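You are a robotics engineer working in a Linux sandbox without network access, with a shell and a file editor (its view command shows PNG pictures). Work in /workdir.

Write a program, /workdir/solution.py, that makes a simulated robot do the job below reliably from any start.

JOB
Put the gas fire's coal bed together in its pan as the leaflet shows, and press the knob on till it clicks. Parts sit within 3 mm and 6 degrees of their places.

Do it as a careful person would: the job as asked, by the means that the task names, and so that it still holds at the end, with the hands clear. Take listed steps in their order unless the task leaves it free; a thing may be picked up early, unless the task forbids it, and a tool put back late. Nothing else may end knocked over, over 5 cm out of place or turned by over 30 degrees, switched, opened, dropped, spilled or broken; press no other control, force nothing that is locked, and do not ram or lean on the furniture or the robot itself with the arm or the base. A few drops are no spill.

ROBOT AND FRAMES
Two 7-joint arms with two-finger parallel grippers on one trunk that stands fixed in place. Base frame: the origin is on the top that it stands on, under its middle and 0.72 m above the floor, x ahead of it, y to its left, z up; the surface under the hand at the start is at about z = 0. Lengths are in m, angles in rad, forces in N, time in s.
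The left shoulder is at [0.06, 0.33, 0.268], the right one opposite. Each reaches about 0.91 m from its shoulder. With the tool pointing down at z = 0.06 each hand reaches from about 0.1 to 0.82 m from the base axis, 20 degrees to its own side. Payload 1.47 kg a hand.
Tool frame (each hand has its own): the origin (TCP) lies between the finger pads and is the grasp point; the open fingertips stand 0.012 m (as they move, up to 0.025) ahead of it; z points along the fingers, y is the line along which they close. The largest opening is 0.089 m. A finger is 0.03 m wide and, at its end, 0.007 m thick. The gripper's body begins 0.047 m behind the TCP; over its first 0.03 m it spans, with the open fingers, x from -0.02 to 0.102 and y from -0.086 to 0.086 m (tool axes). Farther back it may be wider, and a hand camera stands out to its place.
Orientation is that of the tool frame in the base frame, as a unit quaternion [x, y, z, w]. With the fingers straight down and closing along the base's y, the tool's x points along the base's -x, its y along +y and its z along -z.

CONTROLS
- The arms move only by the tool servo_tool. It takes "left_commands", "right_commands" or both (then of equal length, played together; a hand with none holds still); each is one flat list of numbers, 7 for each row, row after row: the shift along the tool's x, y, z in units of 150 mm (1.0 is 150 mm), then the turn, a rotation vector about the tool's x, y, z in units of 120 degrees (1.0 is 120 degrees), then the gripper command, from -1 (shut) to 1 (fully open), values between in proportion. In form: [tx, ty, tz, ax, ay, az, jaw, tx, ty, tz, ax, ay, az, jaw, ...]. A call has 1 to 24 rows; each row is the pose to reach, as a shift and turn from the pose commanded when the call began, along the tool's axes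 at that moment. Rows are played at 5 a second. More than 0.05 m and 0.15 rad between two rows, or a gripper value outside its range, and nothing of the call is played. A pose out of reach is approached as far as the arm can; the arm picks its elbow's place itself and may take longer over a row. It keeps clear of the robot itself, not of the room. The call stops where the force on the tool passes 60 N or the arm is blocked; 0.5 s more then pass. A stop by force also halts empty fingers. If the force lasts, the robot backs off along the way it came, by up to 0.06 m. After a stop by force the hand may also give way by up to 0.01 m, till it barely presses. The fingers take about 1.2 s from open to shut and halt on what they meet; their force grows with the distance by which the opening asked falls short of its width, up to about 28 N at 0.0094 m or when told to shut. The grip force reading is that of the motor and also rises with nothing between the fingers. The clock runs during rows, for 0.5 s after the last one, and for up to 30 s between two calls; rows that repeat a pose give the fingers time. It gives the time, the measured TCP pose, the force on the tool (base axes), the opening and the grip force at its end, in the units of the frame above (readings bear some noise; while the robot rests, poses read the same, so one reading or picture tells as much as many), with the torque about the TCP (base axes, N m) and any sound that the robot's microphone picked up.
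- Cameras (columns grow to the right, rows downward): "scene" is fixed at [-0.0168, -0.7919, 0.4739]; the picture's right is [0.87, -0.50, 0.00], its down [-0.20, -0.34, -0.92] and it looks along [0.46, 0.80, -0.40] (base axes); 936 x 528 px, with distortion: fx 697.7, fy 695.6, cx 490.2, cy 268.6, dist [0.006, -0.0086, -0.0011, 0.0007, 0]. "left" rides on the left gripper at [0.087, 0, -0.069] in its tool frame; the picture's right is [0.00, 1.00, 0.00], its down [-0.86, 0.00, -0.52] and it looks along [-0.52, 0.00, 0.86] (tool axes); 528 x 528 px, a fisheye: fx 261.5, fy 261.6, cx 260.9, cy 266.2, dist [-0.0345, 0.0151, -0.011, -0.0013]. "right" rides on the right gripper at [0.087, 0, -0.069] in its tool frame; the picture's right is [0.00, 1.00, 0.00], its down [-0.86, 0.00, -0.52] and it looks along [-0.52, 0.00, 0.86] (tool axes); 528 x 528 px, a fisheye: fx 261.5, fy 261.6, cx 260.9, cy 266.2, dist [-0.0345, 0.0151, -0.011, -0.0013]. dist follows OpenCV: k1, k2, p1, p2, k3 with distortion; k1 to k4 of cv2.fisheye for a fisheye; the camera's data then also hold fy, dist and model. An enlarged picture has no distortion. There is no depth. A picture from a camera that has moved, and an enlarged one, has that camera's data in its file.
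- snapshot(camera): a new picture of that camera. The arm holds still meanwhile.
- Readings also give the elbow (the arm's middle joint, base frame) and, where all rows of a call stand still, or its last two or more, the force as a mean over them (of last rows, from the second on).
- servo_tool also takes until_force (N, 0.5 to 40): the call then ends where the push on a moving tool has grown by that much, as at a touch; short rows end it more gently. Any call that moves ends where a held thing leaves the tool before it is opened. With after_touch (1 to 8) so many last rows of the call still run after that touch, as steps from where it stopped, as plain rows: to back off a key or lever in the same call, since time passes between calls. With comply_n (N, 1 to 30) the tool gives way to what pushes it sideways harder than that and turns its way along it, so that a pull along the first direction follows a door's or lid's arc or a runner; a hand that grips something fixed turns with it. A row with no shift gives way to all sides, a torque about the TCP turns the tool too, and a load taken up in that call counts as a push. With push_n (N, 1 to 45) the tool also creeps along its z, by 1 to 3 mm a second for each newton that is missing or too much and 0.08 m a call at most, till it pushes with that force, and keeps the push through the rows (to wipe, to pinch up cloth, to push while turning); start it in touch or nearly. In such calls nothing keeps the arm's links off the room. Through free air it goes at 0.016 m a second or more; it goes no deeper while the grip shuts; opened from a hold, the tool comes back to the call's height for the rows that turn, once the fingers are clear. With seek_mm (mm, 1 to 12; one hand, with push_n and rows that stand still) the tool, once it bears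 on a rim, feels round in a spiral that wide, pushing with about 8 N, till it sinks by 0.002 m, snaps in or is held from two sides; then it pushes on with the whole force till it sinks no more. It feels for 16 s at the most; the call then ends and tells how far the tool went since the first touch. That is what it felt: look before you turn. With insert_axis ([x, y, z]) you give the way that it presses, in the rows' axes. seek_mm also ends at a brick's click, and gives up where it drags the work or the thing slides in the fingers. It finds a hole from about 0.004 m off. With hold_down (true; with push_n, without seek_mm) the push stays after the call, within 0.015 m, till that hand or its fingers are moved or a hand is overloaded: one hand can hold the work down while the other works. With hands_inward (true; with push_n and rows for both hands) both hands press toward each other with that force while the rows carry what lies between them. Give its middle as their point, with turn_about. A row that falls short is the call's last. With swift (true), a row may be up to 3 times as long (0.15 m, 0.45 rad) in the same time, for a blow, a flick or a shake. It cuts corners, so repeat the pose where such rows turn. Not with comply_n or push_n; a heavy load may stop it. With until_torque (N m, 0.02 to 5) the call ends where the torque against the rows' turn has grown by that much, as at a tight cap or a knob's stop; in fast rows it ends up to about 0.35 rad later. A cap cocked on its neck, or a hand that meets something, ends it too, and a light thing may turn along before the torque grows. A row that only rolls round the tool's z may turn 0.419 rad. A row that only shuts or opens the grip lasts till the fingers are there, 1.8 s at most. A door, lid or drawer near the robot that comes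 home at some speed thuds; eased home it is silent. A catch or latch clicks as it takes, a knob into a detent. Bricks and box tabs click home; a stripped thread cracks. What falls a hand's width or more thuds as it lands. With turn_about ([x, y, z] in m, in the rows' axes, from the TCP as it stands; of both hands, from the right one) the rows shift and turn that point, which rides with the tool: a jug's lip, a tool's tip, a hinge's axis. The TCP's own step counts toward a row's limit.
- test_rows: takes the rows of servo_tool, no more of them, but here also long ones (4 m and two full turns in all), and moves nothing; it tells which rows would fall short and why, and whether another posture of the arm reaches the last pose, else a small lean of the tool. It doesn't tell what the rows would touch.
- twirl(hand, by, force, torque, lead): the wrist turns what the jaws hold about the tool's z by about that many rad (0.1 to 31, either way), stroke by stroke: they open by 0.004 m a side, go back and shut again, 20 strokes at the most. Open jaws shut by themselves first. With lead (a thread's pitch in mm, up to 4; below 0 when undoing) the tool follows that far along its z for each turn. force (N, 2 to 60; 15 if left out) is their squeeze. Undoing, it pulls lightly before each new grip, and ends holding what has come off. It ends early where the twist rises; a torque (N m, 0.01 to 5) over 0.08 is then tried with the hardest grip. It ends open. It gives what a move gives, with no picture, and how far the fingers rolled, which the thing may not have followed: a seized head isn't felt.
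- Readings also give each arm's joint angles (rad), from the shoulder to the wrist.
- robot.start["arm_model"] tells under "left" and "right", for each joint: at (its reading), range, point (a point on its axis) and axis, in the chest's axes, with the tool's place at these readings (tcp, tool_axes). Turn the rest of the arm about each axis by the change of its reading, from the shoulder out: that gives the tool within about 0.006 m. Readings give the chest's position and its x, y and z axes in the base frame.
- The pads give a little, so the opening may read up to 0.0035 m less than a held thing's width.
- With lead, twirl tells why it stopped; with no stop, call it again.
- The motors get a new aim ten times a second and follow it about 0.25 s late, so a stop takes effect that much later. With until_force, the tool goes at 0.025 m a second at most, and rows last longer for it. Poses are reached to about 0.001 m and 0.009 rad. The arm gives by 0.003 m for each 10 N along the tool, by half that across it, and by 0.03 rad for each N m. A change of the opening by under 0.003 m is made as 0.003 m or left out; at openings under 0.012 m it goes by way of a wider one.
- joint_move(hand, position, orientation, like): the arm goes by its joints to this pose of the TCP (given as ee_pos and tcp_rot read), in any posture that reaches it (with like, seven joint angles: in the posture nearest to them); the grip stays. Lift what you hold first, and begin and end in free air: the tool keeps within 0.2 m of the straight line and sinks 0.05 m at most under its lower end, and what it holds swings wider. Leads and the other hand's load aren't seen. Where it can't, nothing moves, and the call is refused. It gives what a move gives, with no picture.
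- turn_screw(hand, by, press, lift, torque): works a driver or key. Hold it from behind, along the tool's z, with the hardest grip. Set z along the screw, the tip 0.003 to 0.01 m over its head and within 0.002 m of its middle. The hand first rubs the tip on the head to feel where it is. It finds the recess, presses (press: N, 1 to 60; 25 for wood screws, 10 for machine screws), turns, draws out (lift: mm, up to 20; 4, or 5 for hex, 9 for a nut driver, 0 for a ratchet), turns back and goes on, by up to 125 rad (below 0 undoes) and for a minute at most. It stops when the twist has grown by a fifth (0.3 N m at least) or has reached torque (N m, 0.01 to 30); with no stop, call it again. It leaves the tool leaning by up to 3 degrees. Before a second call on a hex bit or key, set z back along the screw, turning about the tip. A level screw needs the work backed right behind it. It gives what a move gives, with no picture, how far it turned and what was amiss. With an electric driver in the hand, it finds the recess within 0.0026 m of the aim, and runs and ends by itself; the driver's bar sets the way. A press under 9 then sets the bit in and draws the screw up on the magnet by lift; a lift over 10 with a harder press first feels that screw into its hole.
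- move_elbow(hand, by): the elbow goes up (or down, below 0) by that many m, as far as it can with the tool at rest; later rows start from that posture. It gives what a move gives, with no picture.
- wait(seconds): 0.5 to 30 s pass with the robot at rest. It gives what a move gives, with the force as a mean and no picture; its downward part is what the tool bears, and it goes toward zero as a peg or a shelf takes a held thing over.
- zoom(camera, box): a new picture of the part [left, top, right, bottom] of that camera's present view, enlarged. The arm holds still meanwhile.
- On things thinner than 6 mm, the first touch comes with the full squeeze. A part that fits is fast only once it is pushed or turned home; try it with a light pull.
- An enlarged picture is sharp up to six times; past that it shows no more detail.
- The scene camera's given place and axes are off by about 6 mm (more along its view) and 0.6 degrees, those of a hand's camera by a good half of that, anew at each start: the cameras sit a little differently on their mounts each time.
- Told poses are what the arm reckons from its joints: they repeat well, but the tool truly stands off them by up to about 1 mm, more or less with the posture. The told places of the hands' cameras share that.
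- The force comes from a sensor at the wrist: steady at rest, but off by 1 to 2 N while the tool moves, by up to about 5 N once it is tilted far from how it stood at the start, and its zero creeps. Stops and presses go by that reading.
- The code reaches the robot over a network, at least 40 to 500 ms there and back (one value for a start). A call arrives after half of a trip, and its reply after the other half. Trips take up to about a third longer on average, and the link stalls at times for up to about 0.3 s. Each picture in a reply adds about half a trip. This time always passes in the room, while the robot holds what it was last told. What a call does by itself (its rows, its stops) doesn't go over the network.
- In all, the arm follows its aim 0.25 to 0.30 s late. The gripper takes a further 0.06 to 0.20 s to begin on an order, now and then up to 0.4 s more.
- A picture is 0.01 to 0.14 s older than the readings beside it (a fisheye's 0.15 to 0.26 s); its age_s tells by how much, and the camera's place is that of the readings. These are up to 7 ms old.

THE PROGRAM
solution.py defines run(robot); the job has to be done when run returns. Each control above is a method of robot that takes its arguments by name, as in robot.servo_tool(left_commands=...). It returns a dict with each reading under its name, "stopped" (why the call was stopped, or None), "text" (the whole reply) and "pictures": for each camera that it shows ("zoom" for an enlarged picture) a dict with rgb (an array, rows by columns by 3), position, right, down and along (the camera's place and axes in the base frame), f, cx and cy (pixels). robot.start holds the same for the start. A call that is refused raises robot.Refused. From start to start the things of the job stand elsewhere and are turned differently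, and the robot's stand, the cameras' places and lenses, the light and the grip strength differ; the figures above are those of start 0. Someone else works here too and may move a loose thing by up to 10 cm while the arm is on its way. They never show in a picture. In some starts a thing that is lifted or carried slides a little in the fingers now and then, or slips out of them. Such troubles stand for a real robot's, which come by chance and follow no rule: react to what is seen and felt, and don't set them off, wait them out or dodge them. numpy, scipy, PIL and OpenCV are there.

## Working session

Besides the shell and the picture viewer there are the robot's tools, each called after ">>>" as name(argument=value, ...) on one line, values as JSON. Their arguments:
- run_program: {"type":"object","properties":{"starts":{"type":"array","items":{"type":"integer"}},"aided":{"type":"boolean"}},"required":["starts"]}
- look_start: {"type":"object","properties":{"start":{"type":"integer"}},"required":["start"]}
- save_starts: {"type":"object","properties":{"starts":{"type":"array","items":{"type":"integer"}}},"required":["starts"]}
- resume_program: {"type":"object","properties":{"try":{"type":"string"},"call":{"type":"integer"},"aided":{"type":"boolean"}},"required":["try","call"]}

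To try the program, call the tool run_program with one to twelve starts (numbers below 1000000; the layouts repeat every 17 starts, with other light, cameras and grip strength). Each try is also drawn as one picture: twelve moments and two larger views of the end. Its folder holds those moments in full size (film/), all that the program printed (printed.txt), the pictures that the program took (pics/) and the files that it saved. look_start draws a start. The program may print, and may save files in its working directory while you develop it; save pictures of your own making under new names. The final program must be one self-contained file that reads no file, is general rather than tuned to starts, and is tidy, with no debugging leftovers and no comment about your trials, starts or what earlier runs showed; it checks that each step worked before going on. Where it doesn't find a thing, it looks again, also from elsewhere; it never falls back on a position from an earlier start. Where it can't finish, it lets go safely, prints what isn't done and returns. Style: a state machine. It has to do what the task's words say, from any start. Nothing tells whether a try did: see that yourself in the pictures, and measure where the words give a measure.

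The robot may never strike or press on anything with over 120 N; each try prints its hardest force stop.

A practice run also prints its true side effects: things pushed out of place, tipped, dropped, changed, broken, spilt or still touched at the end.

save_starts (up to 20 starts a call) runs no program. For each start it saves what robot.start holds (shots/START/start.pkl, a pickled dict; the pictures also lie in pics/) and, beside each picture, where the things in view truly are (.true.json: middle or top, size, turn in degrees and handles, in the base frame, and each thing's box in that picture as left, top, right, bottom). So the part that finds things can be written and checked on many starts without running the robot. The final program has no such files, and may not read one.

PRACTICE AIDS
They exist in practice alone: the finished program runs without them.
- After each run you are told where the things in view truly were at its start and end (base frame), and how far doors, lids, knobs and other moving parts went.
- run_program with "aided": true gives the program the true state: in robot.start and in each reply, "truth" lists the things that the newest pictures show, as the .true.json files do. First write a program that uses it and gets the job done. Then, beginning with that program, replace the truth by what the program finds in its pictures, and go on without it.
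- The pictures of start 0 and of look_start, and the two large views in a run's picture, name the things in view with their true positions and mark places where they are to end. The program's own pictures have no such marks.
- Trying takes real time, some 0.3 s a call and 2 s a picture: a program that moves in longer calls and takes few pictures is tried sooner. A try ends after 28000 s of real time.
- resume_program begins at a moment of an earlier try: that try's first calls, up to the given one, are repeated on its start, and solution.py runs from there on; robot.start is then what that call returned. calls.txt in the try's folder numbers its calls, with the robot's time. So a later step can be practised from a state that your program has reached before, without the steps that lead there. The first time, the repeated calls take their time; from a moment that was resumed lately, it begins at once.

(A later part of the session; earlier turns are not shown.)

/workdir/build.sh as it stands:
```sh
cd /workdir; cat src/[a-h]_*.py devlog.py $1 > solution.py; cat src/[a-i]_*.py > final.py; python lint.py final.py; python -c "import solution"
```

View /workdir/runs/046_start70010/film.png

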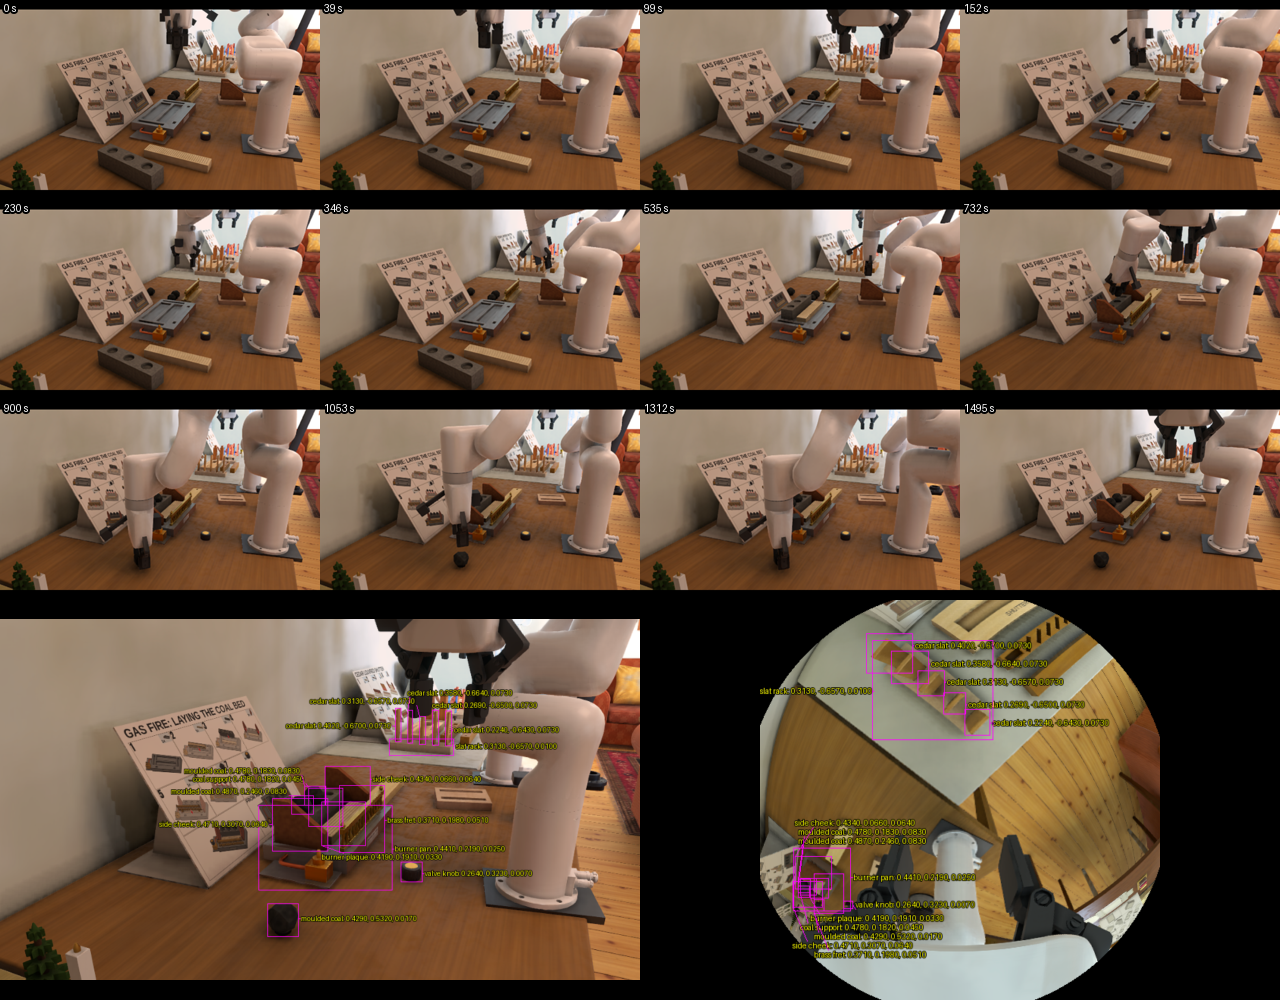

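View /workdir/runs/046_start70006/film.png

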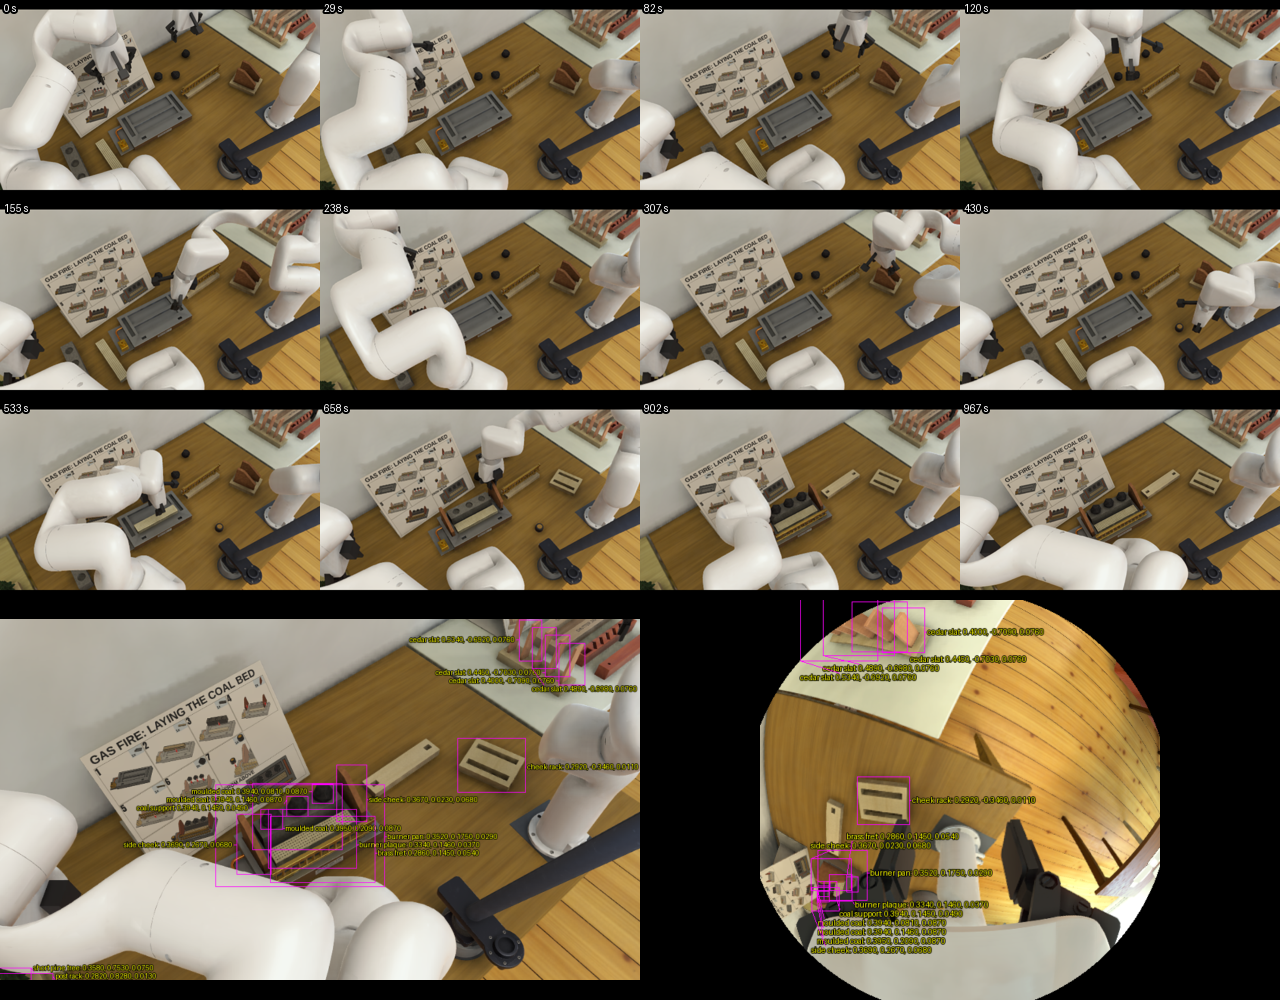

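```bash
cd /workdir && cat devlog.py && cat rep.py && cat meas.py && ls runs/046_start70010 runs/046_start70010/pics | head -30; ls *.py
```

```text
import pickle as _pickle, time as _time, traceback as _tb
np.set_printoptions(precision=2,suppress=True,linewidth=200)
_F=open("dev.txt","w")
def say(*a): print(*a,file=_F,flush=True)
KINDS={k.name:k for k in (PAN,RACK,STAND,PLAQUE,SUPPORT,CHEEK,FRET,COAL,KNOB)}; KINDS["gas fire leaflet"]=LEAFLET
class Spy:
    def __init__(s, robot):
        s.r=robot; s.start=robot.start; s.Refused=robot.Refused; s.n=0; s.log=[]; s.tag=""; s.job=None
        s.st={k:v for k,v in robot.start.items() if k not in("pictures","arm_model","text")}; s.truth=robot.start.get("truth") or []; s.low={}
    def __getattr__(s, name):
        f=getattr(s.r,name)
        def g(**kw):
            s.n+=1
            try: r=f(**kw)
            except s.Refused as e: say("      REFUSED",name,s.n,str(e)[:200]); raise
            if name=="test_rows" and "fall short" in r["text"]: say("      test_rows",s.n,r["text"][:160].replace("\n"," "))
            if "push_n" in kw: h="left" if "left_commands" in kw else "right"; say("      push",kw["push_n"],h,r[h+"_ee_pos"],r[h+"_tcp_rot"],r[h+"_wrist_force"])
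            if name=="joint_move": say("      joint_move",kw["hand"],s.n,r["stopped"])
            if name not in("snapshot","zoom","test_rows"):
                s.st.update({k:v for k,v in r.items() if k not in("pictures","text","truth")})
                if r.get("heard"): say("      HEARD",r["heard"],"call",s.n)
                if r.get("stopped") and ("as much as was asked" not in r["stopped"] or not s.tag.startswith(("insert","press","set_down"))): say("      STOPPED call",s.n,r["stopped"][:100])
                for h in("left","right"):
                    if h+"_elbow" in r and r[h+"_elbow"][2]<s.low.get(h,(9,))[0]: s.low[h]=(r[h+"_elbow"][2],s.n)
            if r.get("pictures"):
                s.truth=r.get("truth") or []; j=s.job
                k=list(r["pictures"])[0]
                s.log.append(dict(n=s.n,tag=s.tag,cam=kw.get("camera"),key=k,st=dict(s.st),truth=s.truth,pic={a:b for a,b in r["pictures"][k].items() if a!="rgb"},
                    things=[(t.kind.name,t.pose.copy(),t in j.scene.seated,j.pick is not None and t is j.part) for t in j.scene.things],mounts={a.name:a.mount for a in j.arms},
                    gripped={a.name:(a.gripped,a.slide) for a in j.arms},table=j.scene.table,ground=j.scene.ground,on_table=list(j.scene.on_table),beyond=[(b.kind.name,b.pose) for b in j.scene.beyond]))
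            return r
        return g
    def off(s,t):
        ts=[x for x in s.truth if KINDS.get(x["name"]) is t.kind]
        if not ts: return ""
        P=apply(t.pose,t.kind.shape.corners); c=t.middle
        if t.kind is COAL: c=apply(t.pose,(0,0,0.021))
        x=min(ts,key=lambda x:np.linalg.norm(c-x["centre"])); e=(c-x["centre"])*1000
        return "err %s tilt %.0f/%s dyaw %.0f"%(e.round(1),math.degrees(lean_of(t.pose)),x["tilt"],math.degrees(wrap(yaw_of(t.pose)-math.radians(x["yaw"]),2*math.pi/(t.kind.turns or 1))))
def _wrap(cls,name,after):
    f=getattr(cls,name)
    def g(self,*a,**k):
        r=f(self,*a,**k); after(self,r,*a,**k); return r
    g.__name__=name
    setattr(cls,name,g)
def _t(t): return "%s %.2f at %s lean %.0f"%(t.kind.name,t.score,(t.middle*1000).round(),math.degrees(lean_of(t.pose))) if t else "None"
HOOKS=[]
def run(robot):
    global refine, holes_seen
    hs=holes_seen
    def holes_seen(v,t,o):
        r=hs(v,t,o); say("      holes %.1f lean %.0f views %d"%(r,math.degrees(lean_of(t.pose)),len(v))); return r
    spy=Spy(robot); job=spy.job=Job(spy); t0=_time.process_time(); seq=[]; last={}
    plain=refine
    def refine(views,thing,*a,**k):
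        r=plain(views,thing,*a,**k)
        if thing.kind is PAN and a[1:] and a[1] is PAN_DRIFT: last["pan"]=r.score
        return r
    _wrap(Scene,"guesses",lambda s,r,v,k,*a,**kw: say("    guesses",k.name,len(v),[(round(float(t.score),2),(t.middle*1000).round().astype(int).tolist(),round(math.degrees(lean_of(t.pose)))) for t in r[:3]]))
    _wrap(Scene,"closer",lambda s,r,g,*a: say("    closer",_t(r),spy.off(r),"call",spy.n))
    _wrap(Scene,"calibrate",lambda s,r,a: say("    calib",a.name,bool(r),(a.mount[:3,3]*1000).round(1),(rotvec_of(a.mount)*1000).round(1),spy.off(s.pan)))
    _wrap(Scene,"travel",lambda s,r,a,*x,**k: r or say("      travel failed",a.name,a.polar(a.aim),a.polar(x[0]),"call",spy.n))
    _wrap(Scene,"recheck",lambda s,r,v,t: say("    recheck",r,spy.off(t)))
    _wrap(Scene,"follow_pan",lambda s,r,v: say("    pan",r,"%.2f"%last.get("pan",0),spy.off(s.pan)))
    _wrap(Scene,"find_table_edges",lambda s,r,v: say("    edges",[(b.kind.name[:4],round(float(np.linalg.norm(b.pose[:2,3])),3),round(math.degrees(wrap(yaw_of(b.pose),math.pi/2)),1)) for b in s.beyond],[_t(t) for t in s.of_kind(LEAFLET)]))
    _wrap(Scene,"hunt",lambda s,r,k,*a: say("    HUNT",k.name,_t(r),spy.off(r) if r else ""))
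    def watched(j,r):
        if r is None: say("    not held",j.arm.opening); return
        d=j.arm.slide; say("    held %.2f"%j.part.score,"slid",(d[:3]*1000).round(1),np.degrees(d[3:]).round(1),spy.off(j.part))
    _wrap(Job,"watch_part",watched)
    _wrap(Job,"take",lambda j,r,p: r or say("    TAKE FAILED",p.arm.name,spy.st[p.arm.name+"_grip_width"]))
    _wrap(Job,"insert",lambda j,r: say("    ->",r.__name__,"miss",j.misses))
    def sat(s,r,t,foot):
        d=inv(s.pan.pose@foot)@t.pose; say("    sits",r,t.kind.name,"%.2f"%t.score,(d[:3,3]*1000).round(1),"%.1f deg"%math.degrees(turned_from(t,s.pan.pose@foot)),spy.off(t))
    _wrap(Scene,"sits",sat)
    try:
        state=job.start
        while state:
            name=state.__name__; m=job.pick; spy.tag=name+(" "+m.thing.kind.name if m and name not in("choose","inspect") else "")
            if name not in("choose","release"): say(spy.tag,"call",spy.n,"t %.0f cpu %.0f"%(spy.st["time"],_time.process_time()-t0))
            state=state(); seq.append(name)
            for hook in HOOKS: state=hook(job,name,state) or state
            if m and state and state.__name__=="look_again": say("    TRUTH",[(x["centre"],x["size"],x["yaw"],x["tilt"]) for x in spy.truth if KINDS.get(x["name"]) is m.thing.kind])
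            if name=="choose" and state.__name__=="approach": m=job.pick; say("CHOSE",m.thing.kind.name,m.arm.name,"step",job.step,"cost %.1f"%m.cost,"lean %.0f"%math.degrees(lean_of(m.thing.pose@m.grip.tool@TOOL_DOWN)),"width %.3f open %.3f"%(m.grip.width,m.opening))
            if name=="carry" and job.goal: say("    GOAL",job.goal.way,"%.1f"%job.goal.cost,"yaw %.0f"%math.degrees(yaw_of(job.goal.place)),"tilt %.0f"%math.degrees(lean_of(job.goal.place)))
    except Exception: say(_tb.format_exc()); print("CRASH",_tb.format_exc()[-300:])
    finally:
        say("END",job.trouble or "ok","calls",spy.n,"pics",len(spy.log),"t %.0f cpu %.0f"%(spy.st["time"],_time.process_time()-t0),"elbows",spy.low,{k:seq.count(k) for k in("grasp","insert","lost","look_again","locate","hand_over","set_down","press") if seq.count(k)})
        _pickle.dump(spy.log,open("log.pkl","wb"))
import sys,glob,re
for d in sorted(glob.glob('runs/'+sys.argv[1]+'*')):
    L=open(d+'/dev.txt').read().split('\n'); print('==',d[5:],re.sub(r"elbows.*?\}","",L[-2])[:190]); state=''; lastn=''
    for l in L[:-2]:
        if l and not l.startswith(' '): state=l
        show=any(k in l for k in('TRUTH','not held','travel failed','REFUSED','sits False','recheck False','Traceback','Error','thud','calib left False','calib right False','STOPPED','TAKE FAILED','HUNT','pan False','GOAL hand','GOAL table','step None','DROP','push 45'))
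        m=re.search(r'held (\S+) slid \[(.*?)\] \[(.*?)\] err \[(.*?)\] tilt (\d+)/(\d+)',l)
        if m:
            sl=[float(x) for x in m[2].split()]; er=[float(x) for x in m[4].split()]
            if max(map(abs,er))>3.8 or abs(int(m[5])-int(m[6]))>2 or float(m[1])<0.5 or (len(sys.argv)>2 and max(map(abs,sl))>3): show=True
        m=re.search(r'closer \D+ (\S+) at .*lean (\d+)',l)
        if m and (float(m[1])<0.6 or int(m[2])>0): show=True
        m=re.search(r'-> (\w+) miss (\d+)',l)
        if m and m[1]!='align' and int(m[2])>2: show=True
        m=re.search(r'sits True \D+ (\S+) ',l)
        if m and float(m[1])<0.5: show=True
        if show: print('  ',' '.join(state.split()[:3])[:20],'|',re.sub(r'np.float64|array|  +',' ',l.strip())[:160])
import numpy as np,sys
S={'P':[(0,-17.5,8)],'S':[(0,42.5,20)],'C':[(x,42.5,58.3) for x in(-64,0,64)],'K':[(x,16,39) for x in(-122,122)],'F':[(0,-66.5,25.5)],'N':[(-178,-45,26)]}
for line in sys.stdin:
    n,*r=line.split('|'); r=[np.array(x.split(),float) for x in r]; pan=r[0]
    parts=list(zip('PSCCCKKFN',r[1:]))
    def offs(a):
        R=np.array([[np.cos(a),np.sin(a)],[-np.sin(a),np.cos(a)]]); out=[]
        for k,p in parts:
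            q=np.r_[R@(p[:2]-pan[:2])-(30,0),p[2]-pan[2]]; out.append(min(np.linalg.norm(q-s) for s in S[k]))
        return np.array(out)
    o=offs(np.radians(pan[3]))
    print(n,'worst %.1f mm (%s)'%(o.max(),parts[o.argmax()][0]),'worst turn %d'%max(abs(p[3]-pan[3]) for k,p in parts if k!='N'),'knob z',parts[-1][1][2]-pan[2])
runs/046_start70010:
calls.txt
film
film.png
pics
printed.txt
solution.py

runs/046_start70010/pics:
000_left.json
000_left.png
000_right.json
000_right.png
000_scene.json
000_scene.png
017_left.json
017_left.png
021_left.json
021_left.png
026_left.json
026_left.png
035_right.json
035_right.png
040_right.json
040_right.png
044_right.json
044_right.png
051_right.json
051_right.png
055_right.json
aided1.py
bench.py
body1.py
body2.py
body3.py
cal1.py
cal2.py
cal3.py
cal4.py
cal5.py
coal1.py
coal2.py
coal3.py
coal4.py
coal5.py
col.py
dev.py
devlog.py
drop.py
ed.py
exp1.py
exp2.py
exp3.py
exp_coal.py
exp_head.py
explib.py
final.py
final_042.py
final_045.py
final_046.py
fing.py
leaf1.py
lint.py
lsheet.py
meas.py
mkresume.py
mont.py
plan_dev.py
reach.py
rep.py
sheet.py
solution.py
stock.py
t1.py
t10.py
t11.py
t12.py
t13.py
t14.py
t15.py
t16.py
t17.py
t18.py
t19.py
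t2.py
t20.py
t21.py
t22.py
t23.py
t24.py
t25.py
t26.py
t27.py
t28.py
t29.py
t3.py
t30.py
t31.py
t32.py
t33.py
t34.py
t35.py
t36.py
t37.py
t38.py
t39.py
t4.py
t40.py
t41.py
t42.py
t43.py
t44.py
t45.py
t46.py
t47.py
t48.py
t49.py
t5.py
t50.py
t51.py
t52.py
t53.py
t54.py
t55.py
t56.py
t57.py
t58.py
t59.py
t6.py
t60.py
t7.py
t8.py
t9.py
tab.py
```

```bash
cd /workdir && sh build.sh && ls runs/046_start70006/pics/*.png | tail -14 && cat mont.py | head -30
```

```text
runs/046_start70006/pics/584_left.png
runs/046_start70006/pics/589_left.png
runs/046_start70006/pics/592_left.png
runs/046_start70006/pics/602_left.png
runs/046_start70006/pics/613_left.png
runs/046_start70006/pics/617_left.png
runs/046_start70006/pics/621_left.png
runs/046_start70006/pics/625_left.png
runs/046_start70006/pics/629_left.png
runs/046_start70006/pics/633_left.png
runs/046_start70006/pics/638_left.png
runs/046_start70006/pics/642_left.png
runs/046_start70006/pics/646_left.png
runs/046_start70006/pics/650_left.png
import pickle,numpy as np,cv2
from PIL import Image
for cam in ['scene','left','right']:
    ims=[]
    for s in range(17):
        st=pickle.load(open(f'shots/{s}/start.pkl','rb'))
        im=st['pictures'][cam]['rgb'].copy()
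        cv2.putText(im,str(s),(10,30),0,1,(255,255,0),2)
        ims.append(im)
    ims.append(np.zeros_like(ims[0]))
    n=3 if cam=='scene' else 6
    M=np.vstack([np.hstack(ims[i:i+n]) for i in range(0,18,n)])
    sc=0.6
    Image.fromarray(cv2.resize(M,None,fx=sc,fy=sc,interpolation=cv2.INTER_AREA)).save(f'v/m_{cam}.png')
```

>>> run_program(starts=[70010,70012,70001], aided=true)

```text
start 70010: the program ran to its end; ended at 1053 s after 654 calls; force stops 0; side effects: none; picture: runs/047_start70010/film.png
truly, at the start (base frame, m): burner pan middle [0.441, 0.219, 0.025], turned -98.0 degrees; burner plaque middle [0.335, 0.487, 0.009], turned -11.0 degrees; coal support middle [0.449, 0.573, 0.021], turned -23.0 degrees; moulded coal middle [0.46, -0.018, 0.017], turned -100.0 degrees; moulded coal middle [0.455, -0.082, 0.017], turned -8.0 degrees; moulded coal middle [0.596, -0.106, 0.017], turned 44.0 degrees; side cheek middle [0.172, -0.07, 0.054], turned -84.0 degrees; side cheek middle [0.178, -0.13, 0.054], turned -84.0 degrees; brass fret middle [0.371, -0.114, 0.041], turned -98.0 degrees; valve knob middle [0.264, 0.323, 0.007], turned 137.0 degrees; fret stand middle [0.371, -0.114, 0.007], turned -98.0 degrees; gas fire leaflet middle [0.661, 0.227, 0.129], turned -97.0 degrees; cheek rack middle [0.175, -0.1, 0.007], turned -84.0 degrees
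truly, at the end (base frame, m): burner pan middle [0.439, 0.219, 0.025], turned -98.0 degrees; burner plaque middle [0.418, 0.192, 0.033], turned -98.0 degrees; coal support middle [0.476, 0.183, 0.045], turned -98.0 degrees; moulded coal middle [0.485, 0.246, 0.083], turned -99.0 degrees; moulded coal middle [0.477, 0.184, 0.083], turned -97.0 degrees; moulded coal middle [0.466, 0.121, 0.083], turned -99.0 degrees; side cheek middle [0.469, 0.307, 0.064], turned -98.0 degrees; side cheek middle [0.434, 0.066, 0.064], turned -98.0 degrees; brass fret middle [0.37, 0.199, 0.051], turned -98.0 degrees; valve knob middle [0.416, 0.372, 0.051], turned 109.0 degrees; cedar slat middle [0.224, -0.643, 0.073], turned -99.0 degrees; cedar slat middle [0.269, -0.65, 0.073], turned -99.0 degrees; cedar slat middle [0.313, -0.657, 0.073], turned -99.0 degrees; cedar slat middle [0.358, -0.664, 0.073], turned -99.0 degrees; cedar slat middle [0.402, -0.67, 0.073], turned -99.0 degrees; slat rack middle [0.313, -0.657, 0.01], turned -99.0 degrees
The coal support has slipped out of the fingers.
The coal support is not seen where it was; looking for it.
The moulded coal is not seen where it was; looking for it.
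The coal bed is laid and the knob has clicked on.

start 70012: the program ran to its end; ended at 828 s after 508 calls; force stops 0; side effects: none; picture: runs/047_start70012/film.png
truly, at the start (base frame, m): burner pan middle [0.37, 0.088, 0.022], turned -96.0 degrees; burner plaque middle [0.344, 0.308, 0.006], turned -3.0 degrees; coal support middle [0.242, 0.411, 0.018], turned 18.0 degrees; moulded coal middle [0.535, -0.18, 0.015], turned -111.0 degrees; moulded coal middle [0.456, -0.177, 0.015], turned -13.0 degrees; moulded coal middle [0.463, -0.274, 0.015], turned 23.0 degrees; side cheek middle [0.235, -0.418, 0.051], turned -118.0 degrees; side cheek middle [0.206, -0.471, 0.051], turned -118.0 degrees; brass fret middle [0.373, -0.275, 0.038], turned -90.0 degrees; valve knob middle [0.133, 0.161, 0.004], turned 169.0 degrees; fret stand middle [0.373, -0.275, 0.004], turned -90.0 degrees; gas fire leaflet middle [0.64, 0.08, 0.126], turned -92.0 degrees; cheek rack middle [0.221, -0.444, 0.004], turned -118.0 degrees
truly, at the end (base frame, m): burner pan middle [0.37, 0.088, 0.022], turned -96.0 degrees; burner plaque middle [0.35, 0.059, 0.03], turned -96.0 degrees; coal support middle [0.409, 0.054, 0.042], turned -96.0 degrees; moulded coal middle [0.416, 0.117, 0.081], turned -96.0 degrees; moulded coal middle [0.41, 0.055, 0.081], turned -94.0 degrees; moulded coal middle [0.403, -0.009, 0.081], turned -97.0 degrees; side cheek middle [0.371, -0.065, 0.061], turned -96.0 degrees; side cheek middle [0.396, 0.178, 0.061], turned -96.0 degrees; brass fret middle [0.302, 0.064, 0.048], turned -96.0 degrees; valve knob middle [0.341, 0.24, 0.048], turned 168.0 degrees; verandah post middle [0.418, 0.66, 0.072], turned -92.0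 degrees; cedar slat middle [0.294, -0.806, 0.07], turned -92.0 degrees; cheek rack middle [0.221, -0.444, 0.004], turned -118.0 degrees; verandah post middle [0.421, 0.73, 0.072], turned -92.0 degrees; fretwork beam middle [0.356, 0.732, 0.023], turned -92.0 degrees; cedar slat middle [0.339, -0.808, 0.07], turned -92.0 degrees
The brass fret has shifted in the fingers.
The brass fret has shifted in the fingers.
The moulded coal has shifted in the fingers.
The coal bed is laid and the knob has clicked on.

start 70001: the program ran to its end; ended at 956 s after 596 calls; force stops 0; side effects: none; picture: runs/047_start70001/film.png
truly, at the start (base frame, m): burner pan middle [0.335, 0.28, 0.02], turned -99.0 degrees; burner plaque middle [0.248, 0.502, 0.004], turned 6.0 degrees; coal support middle [0.266, 0.573, 0.016], turned 1.0 degrees; moulded coal middle [0.473, 0.027, 0.012], turned -79.0 degrees; moulded coal middle [0.437, -0.044, 0.012], turned 9.0 degrees; moulded coal middle [0.482, -0.123, 0.012], turned 32.0 degrees; side cheek middle [0.122, -0.158, 0.049], turned -83.0 degrees; side cheek middle [0.129, -0.217, 0.049], turned -83.0 degrees; brass fret middle [0.358, -0.111, 0.035], turned -81.0 degrees; valve knob middle [0.103, 0.409, 0.002], turned 158.0 degrees; fret stand middle [0.358, -0.111, 0.002], turned -81.0 degrees; verandah post middle [0.292, 0.857, 0.07], turned -86.0 degrees; gas fire leaflet middle [0.571, 0.293, 0.123], turned -86.0 degrees; verandah post middle [0.286, 0.927, 0.07], turned -86.0 degrees; fretwork beam middle [0.221, 0.922, 0.021], turned -86.0 degrees; short pine tree middle [0.367, 0.847, 0.066], turned -86.0 degrees
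truly, at the end (base frame, m): burner pan middle [0.335, 0.28, 0.02], turned -99.0 degrees; burner plaque middle [0.313, 0.253, 0.028], turned -99.0 degrees; coal support middle [0.373, 0.244, 0.04], turned -99.0 degrees; moulded coal middle [0.372, 0.244, 0.078], turned -99.0 degrees; moulded coal middle [0.383, 0.308, 0.078], turned -98.0 degrees; moulded coal middle [0.364, 0.181, 0.078], turned -98.0 degrees; side cheek middle [0.366, 0.368, 0.059], turned -99.0 degrees; side cheek middle [0.327, 0.127, 0.059], turned -99.0 degrees; brass fret middle [0.265, 0.261, 0.045], turned -99.0 degrees; valve knob middle [0.314, 0.433, 0.046], turned 115.0 degrees; cedar slat middle [0.326, -0.615, 0.067], turned -86.0 degrees; cedar slat middle [0.371, -0.611, 0.067], turned -86.0 degrees; cedar slat middle [0.416, -0.608, 0.067], turned -86.0 degrees; cedar slat middle [0.461, -0.605, 0.067], turned -86.0 degrees; slat rack middle [0.416, -0.608, 0.005], turned -86.0 degrees; verandah post middle [0.292, 0.857, 0.07], turned -86.0 degrees
The coal support has shifted in the fingers.
The side cheek has shifted in the fingers.
The side cheek has shifted in the fingers.
The brass fret has slipped out of the fingers.
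The brass fret is not seen where it was; looking for it.
The moulded coal is not seen where it was; looking for it.
The valve knob has shifted in the fingers.
The valve knob has shifted in the fingers.
The coal bed is laid and the knob has clicked on.
```

```bash
cd /workdir && cat mkresume.py; cat sheet.py; cat runs/046_start70010/pics/055_right.json; echo; awk '{print $1,$2,substr($4,1,4)}' runs/046_start70010/calls.txt | sed -n 395,600p | tr '\n' ';'; echo; grep -n "step 7" -A 40 runs/047_start70010/dev.txt | head -80
```

```text
# usage: mkresume.py RUN CALL body.py  -> solution.py that restores the logged scene, then runs body's go(job)
import pickle,glob,sys,numpy as np
d,n,body=sys.argv[1],int(sys.argv[2]),sys.argv[3]
s=pickle.load(open(sorted(glob.glob('/workdir/shots/*/start.pkl'))[0],'rb'))
log=pickle.load(open('runs/%s/log.pkl'%d,'rb')); l=[l for l in log if l['n']<=n][-1]
data=dict(start={k:s[k] for k in('arm_model','chest position','chest axes')},l={k:l[k] for k in('st','things','mounts','table','ground','on_table','tag')},beyond=l.get('beyond') or {**pickle.load(open('beyond0.pkl','rb')),**pickle.load(open('beyond1.pkl','rb'))}.get(d,[]))
src=''.join(open(f).read() for f in sorted(glob.glob('src/[a-h]_*.py')))+open('devlog.py').read()
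src+='''
_DATA=_pickle.loads(bytes.fromhex("%s")); _run=run
def _restore(job):
    l=_DATA["l"]; sc=job.scene; names={k.name:k for k in KINDS.values()}
    for name,T,seated,moving in l["things"]:
        t=Thing(names[name],T); sc.things.append(t)
        if t.kind is PAN: sc.pan=t
        if seated or (moving and l["tag"].startswith("check")): sc.seated.append(t)
        if moving: job.pick=Pick(0,t,job.arms[0],None,0)
    for t in sc.seated: job.placed[min((i for i in range(9) if STEPS[i][0] is t.kind),key=lambda i:apart(sc.pan.pose@STEPS[i][1],t.pose)[0])]=t
    sc.table,sc.ground,sc.on_table=l["table"],l["ground"],l["on_table"]
    sc.beyond=[Thing({k.name:k for k in(WALL,NEIGHBOUR)}[n],T) for n,T in _DATA["beyond"]]
    for a in job.arms: a.mount=l["mounts"][a.name]
    return go(job)
def run(robot):
    for k,v in {**_DATA["l"]["st"],**_DATA["start"]}.items(): robot.start.setdefault(k,v)
    Job.start=_restore; _run(robot)
'''%pickle.dumps(data).hex()+open(body).read()
open('solution.py','w').write(src)
import sys,cv2,numpy as np
out=sys.argv[1]; n=int(sys.argv[2]); sc=float(sys.argv[3]); fs=sys.argv[4:]
ims=[cv2.imread(f) for f in fs]
H=max(i.shape[0] for i in ims); W=max(i.shape[1] for i in ims)
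L=[]
for f,i in zip(fs,ims):
    c=np.zeros((H,W,3),np.uint8); c[:i.shape[0],:i.shape[1]]=i
    c=cv2.resize(c,None,fx=sc,fy=sc,interpolation=cv2.INTER_AREA if sc<1 else cv2.INTER_CUBIC)
    cv2.putText(c,f.split('/')[-1][:-4],(4,14),0,0.5,(0,255,255),1); L.append(c)
while len(L)%n: L.append(np.zeros_like(L[0]))
cv2.imwrite(out,np.vstack([np.hstack(L[i:i+n]) for i in range(0,len(L),n)]))
{"position": [0.4448, -0.247, 0.4093], "right": [0.9634, -0.2681, -0.0003], "down": [-0.2292, -0.824, 0.518], "along": [-0.1391, -0.499, -0.8553], "f": 261.5, "cx": 260.9, "cy": 266.2, "fy": 261.6, "dist": [-0.0345, 0.0151, -0.011, -0.0013], "model": "fisheye", "age_s": 0.173}
395 736.5 snap;396 737.8 serv;397 739.0 serv;398 741.7 serv;399 743.1 serv;400 744.7 serv;401 746.0 test;402 750.9 serv;403 752.5 serv;404 753.7 wait;405 753.9 snap;406 758.2 test;407 763.0 serv;408 766.8 serv;409 770.4 test;410 770.7 test;411 775.6 serv;412 779.2 serv;413 780.5 wait;414 780.7 snap;415 782.0 serv;416 785.2 serv;417 786.5 wait;418 786.7 snap;419 789.2 serv;420 791.0 serv;421 792.2 wait;422 792.5 snap;423 800.5 test;424 805.3 serv;425 808.1 serv;426 809.3 wait;427 809.6 snap;428 811.3 serv;429 812.5 wait;430 812.8 snap;431 814.0 serv;432 815.2 serv;433 817.7 serv;434 819.1 serv;435 821.5 serv;436 824.1 test;437 827.5 serv;438 828.8 wait;439 829.0 snap;440 834.8 test;441 835.6 test;442 840.4 serv;443 842.4 serv;444 843.7 wait;445 843.9 snap;446 845.3 serv;447 848.7 serv;448 849.9 wait;449 850.2 snap;450 852.7 serv;451 854.4 serv;452 855.6 wait;453 855.9 snap;454 858.9 test;455 863.6 serv;456 866.6 serv;457 867.9 wait;458 868.1 snap;459 871.2 serv;460 872.6 serv;461 874.2 serv;462 874.5 test;463 877.7 serv;464 879.0 wait;465 879.4 snap;466 879.8 test;467 884.8 serv;468 886.0 wait;469 886.3 snap;470 889.1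 test;471 889.4 test;472 892.4 serv;473 893.6 wait;474 893.9 snap;475 895.1 serv;476 898.3 serv;477 899.6 wait;478 899.8 snap;479 902.2 serv;480 904.0 serv;481 905.2 wait;482 905.5 snap;483 906.3 test;484 907.5 serv;485 908.7 wait;486 908.9 snap;487 911.9 serv;488 913.4 serv;489 915.0 serv;490 915.3 test;491 918.2 serv;492 919.5 wait;493 919.7 snap;494 920.2 test;495 925.0 serv;496 926.2 wait;497 926.5 snap;498 929.4 test;499 929.6 test;500 932.5 serv;501 933.8 wait;502 934.0 snap;503 935.3 serv;504 938.5 serv;505 939.7 wait;506 940.0 snap;507 942.4 serv;508 944.1 serv;509 945.4 wait;510 945.6 snap;511 946.4 test;512 947.6 serv;513 948.8 wait;514 949.1 snap;515 952.2 serv;516 953.6 serv;517 955.2 serv;518 955.5 test;519 958.3 serv;520 959.5 wait;521 959.7 snap;522 960.2 test;523 965.0 serv;524 966.3 wait;525 966.5 snap;526 969.4 test;527 969.7 test;528 972.5 serv;529 973.7 wait;530 974.0 snap;531 975.2 serv;532 978.4 serv;533 979.7 wait;534 979.9 snap;535 982.4 serv;536 984.1 serv;537 985.3 wait;538 985.6 snap;539 986.4 test;540 987.6 serv;541 988.8 wait;542 989.0 snap;543 992.1 serv;544 993.5 serv;545 995.2 serv;546 995.5 test;547 998.5 serv;548 999.7 wait;549 1000.0 snap;550 1000.4 test;551 1005.2 serv;552 1006.5 wait;553 1006.7 snap;554 1009.6 test;555 1009.8 test;556 1012.6 serv;557 1013.9 wait;558 1014.1 snap;559 1015.4 serv;560 1018.6 serv;561 1019.8 wait;562 1020.1 snap;563 1022.5 serv;564 1024.2 serv;565 1025.6 wait;566 1025.9 snap;567 1026.6 test;568 1027.8 serv;569 1029.1 wait;570 1029.3 snap;571 1032.4 serv;572 1033.8 serv;573 1035.4 serv;574 1035.7 test;575 1038.7 serv;576 1039.9 wait;577 1040.2 snap;578 1040.6 test;579 1045.4 serv;580 1046.7 wait;581 1046.9 snap;582 1049.8 test;583 1050.0 test;584 1052.8 serv;585 1054.1 wait;586 1054.4 snap;587 1055.6 serv;588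 1058.8 serv;589 1060.1 wait;590 1060.3 snap;591 1062.8 serv;592 1064.5 serv;593 1065.7 wait;594 1065.9 snap;595 1066.7 test;596 1068.0 serv;597 1069.2 wait;598 1069.4 snap;599 1072.5 serv;600 1073.9 serv;
272:CHOSE moulded coal right step 7 cost 0.4 lean 0 width 0.046 open 0.066
273-approach moulded coal call 542 t 880 cpu 148
274-    recheck True err [ 0.3 -1.4 -1.2] tilt 0/0 dyaw -0
275-grasp moulded coal call 546 t 888 cpu 148
276-    recheck True err [ 0.5 -0.9 -1.2] tilt 0/0 dyaw -2
277-lift moulded coal call 551 t 897 cpu 148
278-    held 0.95 slid [ 1.2  0.  -1.6] [-0.1 -1.3 -0.8] err [0.2 0.1 0.3] tilt 1/0 dyaw 0
279-carry moulded coal call 554 t 900 cpu 148
280-    GOAL seat 6.2 yaw 0 tilt 0
281-align moulded coal call 557 t 908 cpu 149
282-    held 0.90 slid [ 1.3  0.2 -1.8] [-0.7 -0.7 -1.8] err [ 1.  -0.6  0.5] tilt 1/1 dyaw 1
283-    pan True 0.75 err [-0.3 -0.1 -1. ] tilt 0/0 dyaw -1
284-    held 0.89 slid [ 1.2  0.5 -1.8] [-0.6 -1.  -1.4] err [ 1.1 -0.8  0.5] tilt 0/1 dyaw 1
285-    pan True 0.77 err [-0.6 -0.1 -0.8] tilt 0/0 dyaw -1
286-insert moulded coal call 563 t 914 cpu 150
287-    -> release miss 0
288-check moulded coal call 567 t 921 cpu 150
289-    pan True 0.68 err [-0.2 -0.7 -0.1] tilt 0/0 dyaw -1
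290-    sits True moulded coal 0.75 [-0.8 -1.8  1.1] 0.0 deg err [ 0.  -1.1  1.4] tilt 0/0 dyaw 0
291-CHOSE valve knob left step 8 cost 1.6 lean 15 width 0.034 open 0.054
292-approach valve knob call 575 t 935 cpu 151
293-    recheck True err [-1.5 -0.7 -1.2] tilt 0/0 dyaw -13
294-grasp valve knob call 579 t 942 cpu 151
295-    recheck True err [-1.2 -0.7 -1.2] tilt 0/0 dyaw -14
296-lift valve knob call 584 t 949 cpu 151
297-    held 0.92 slid [ 0.5  0.2 -1.7] [-0.  -0.6 -0.6] err [-0.3 -0.9  0.5] tilt 0/0 dyaw -12
298-carry valve knob call 587 t 953 cpu 151
299-    GOAL seat 0.9 yaw -165 tilt 0
300-align valve knob call 589 t 956 cpu 152
301-    held 0.95 slid [ 0.3 -0.  -1.2] [-0.1 -0.4  0.5] err [-0.9 -0.9 -0.9] tilt 1/1 dyaw -13
302-    pan True 0.72 err [-3.  -1.  -1.7] tilt 0/0 dyaw -1
303-    held 0.92 slid [ 0.2  0.2 -1.2] [-0.1 -0.2 -0.2] err [-0.7 -1.2 -1.1] tilt 0/0 dyaw -12
304-    pan True 0.77 err [-3.4 -1.  -1.4] tilt 0/0 dyaw -1
305-insert valve knob call 595 t 962 cpu 152
306-    -> release miss 0
307-check valve knob call 599 t 970 cpu 152
308-    pan True 0.77 err [-2.1 -1.4 -1.4] tilt 0/0 dyaw -1
309-    sits True valve knob 0.89 [-0.4  0.2  0.7] 0.0 deg err [-0.7 -1.8 -1.3] tilt 0/0 dyaw -12
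310-press valve knob call 603 t 974 cpu 152
311-      push 45 left [0.4198, 0.3704, 0.086] [1.0, 0.0, 0.001, 0.004] [0.5, 0.1, 45.0]
312-      HEARD snap call 608
```

```bash
cd /workdir && python - <<'EOF'
import json,glob,numpy as np
for f in sorted(glob.glob('runs/046_start70010/pics/*.json')):
    n=int(f.split('/')[-1][:3])
    if n<400: continue
    j=json.load(open(f)); R=np.array([j['right'],j['down'],j['along']]).T
    C=np.array([[0,1,0],[-0.857,0,-0.515],[-0.515,0,0.857]]).T
    T=R@C.T; p=np.array(j['position'])-T@[0.087,0,-0.069]
    print(f.split('/')[-1][:-5],(p*1000).round(),'head %.0f'%np.degrees(np.arctan2(T[1,0],T[0,0])),'lean %.0f'%np.degrees(np.arccos(np.clip(-T[2,2],-1,1))))
    if n>640: break
EOF
```

```text
402_left [367. 179. 108.] head -99 lean 11
412_left [334. 261. 198.] head -60 lean 1
422_right [ 603. -141.   99.] head -75 lean 25
427_right [ 596. -110.   34.] head -76 lean 25
431_right [ 595. -110.   57.] head -76 lean 25
438_right [474. 184. 131.] head 140 lean 25
441_right [477. 184. 118.] head 139 lean 26
451_right [479.  74. 193.] head 90 lean 17
461_left [456. -85. 100.] head 82 lean 1
465_left [454. -85.  30.] head 82 lean 1
469_left [455. -85.  53.] head 82 lean 1
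474_left [481. 244. 128.] head -10 lean 1
478_left [482. 244. 114.] head -8 lean 1
487_left [407. 198. 134.] head 30 lean 17
493_left [473. -31. 101.] head -41 lean 15
497_left [458. -19.  34.] head -40 lean 15
502_left [459. -19.  57.] head -40 lean 15
507_left [428. 529.  58.] head 30 lean 13
514_left [429. 458. 112.] head 90 lean 1
518_left [366. 565. 112.] head -30 lean 1
523_left [427. 528. 100.] head 32 lean 1
528_left [427. 528.  31.] head 31 lean 1
532_left [427. 528.  53.] head 31 lean 1
536_left [427. 527.  54.] head 30 lean 2
543_left [432. 458. 112.] head 90 lean 1
547_left [368. 565. 112.] head -30 lean 1
552_left [429. 528. 100.] head 30 lean 1
556_left [429. 527.  30.] head 30 lean 1
560_left [429. 528.  53.] head 30 lean 1
565_left [429. 528.  54.] head 30 lean 1
572_left [431. 458. 112.] head 90 lean 1
576_left [368. 565. 111.] head -30 lean 1
581_left [430. 528.  99.] head 31 lean 1
585_left [429. 528.  30.] head 30 lean 1
589_left [429. 528.  53.] head 30 lean 1
593_left [428. 527.  54.] head 30 lean 2
601_left [432. 459. 111.] head 90 lean 1
605_left [367. 566. 112.] head -30 lean 1
610_left [430. 528. 101.] head 29 lean 1
614_left [429. 528.  30.] head 30 lean 1
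618_left [429. 528.  53.] head 30 lean 1
622_left [429. 528.  53.] head 30 lean 2
629_left [433. 458. 111.] head 90 lean 1
633_left [367. 566. 112.] head -30 lean 1
639_left [429. 528.  99.] head 29 lean 1
643_left [428. 528.  30.] head 29 lean 1
```

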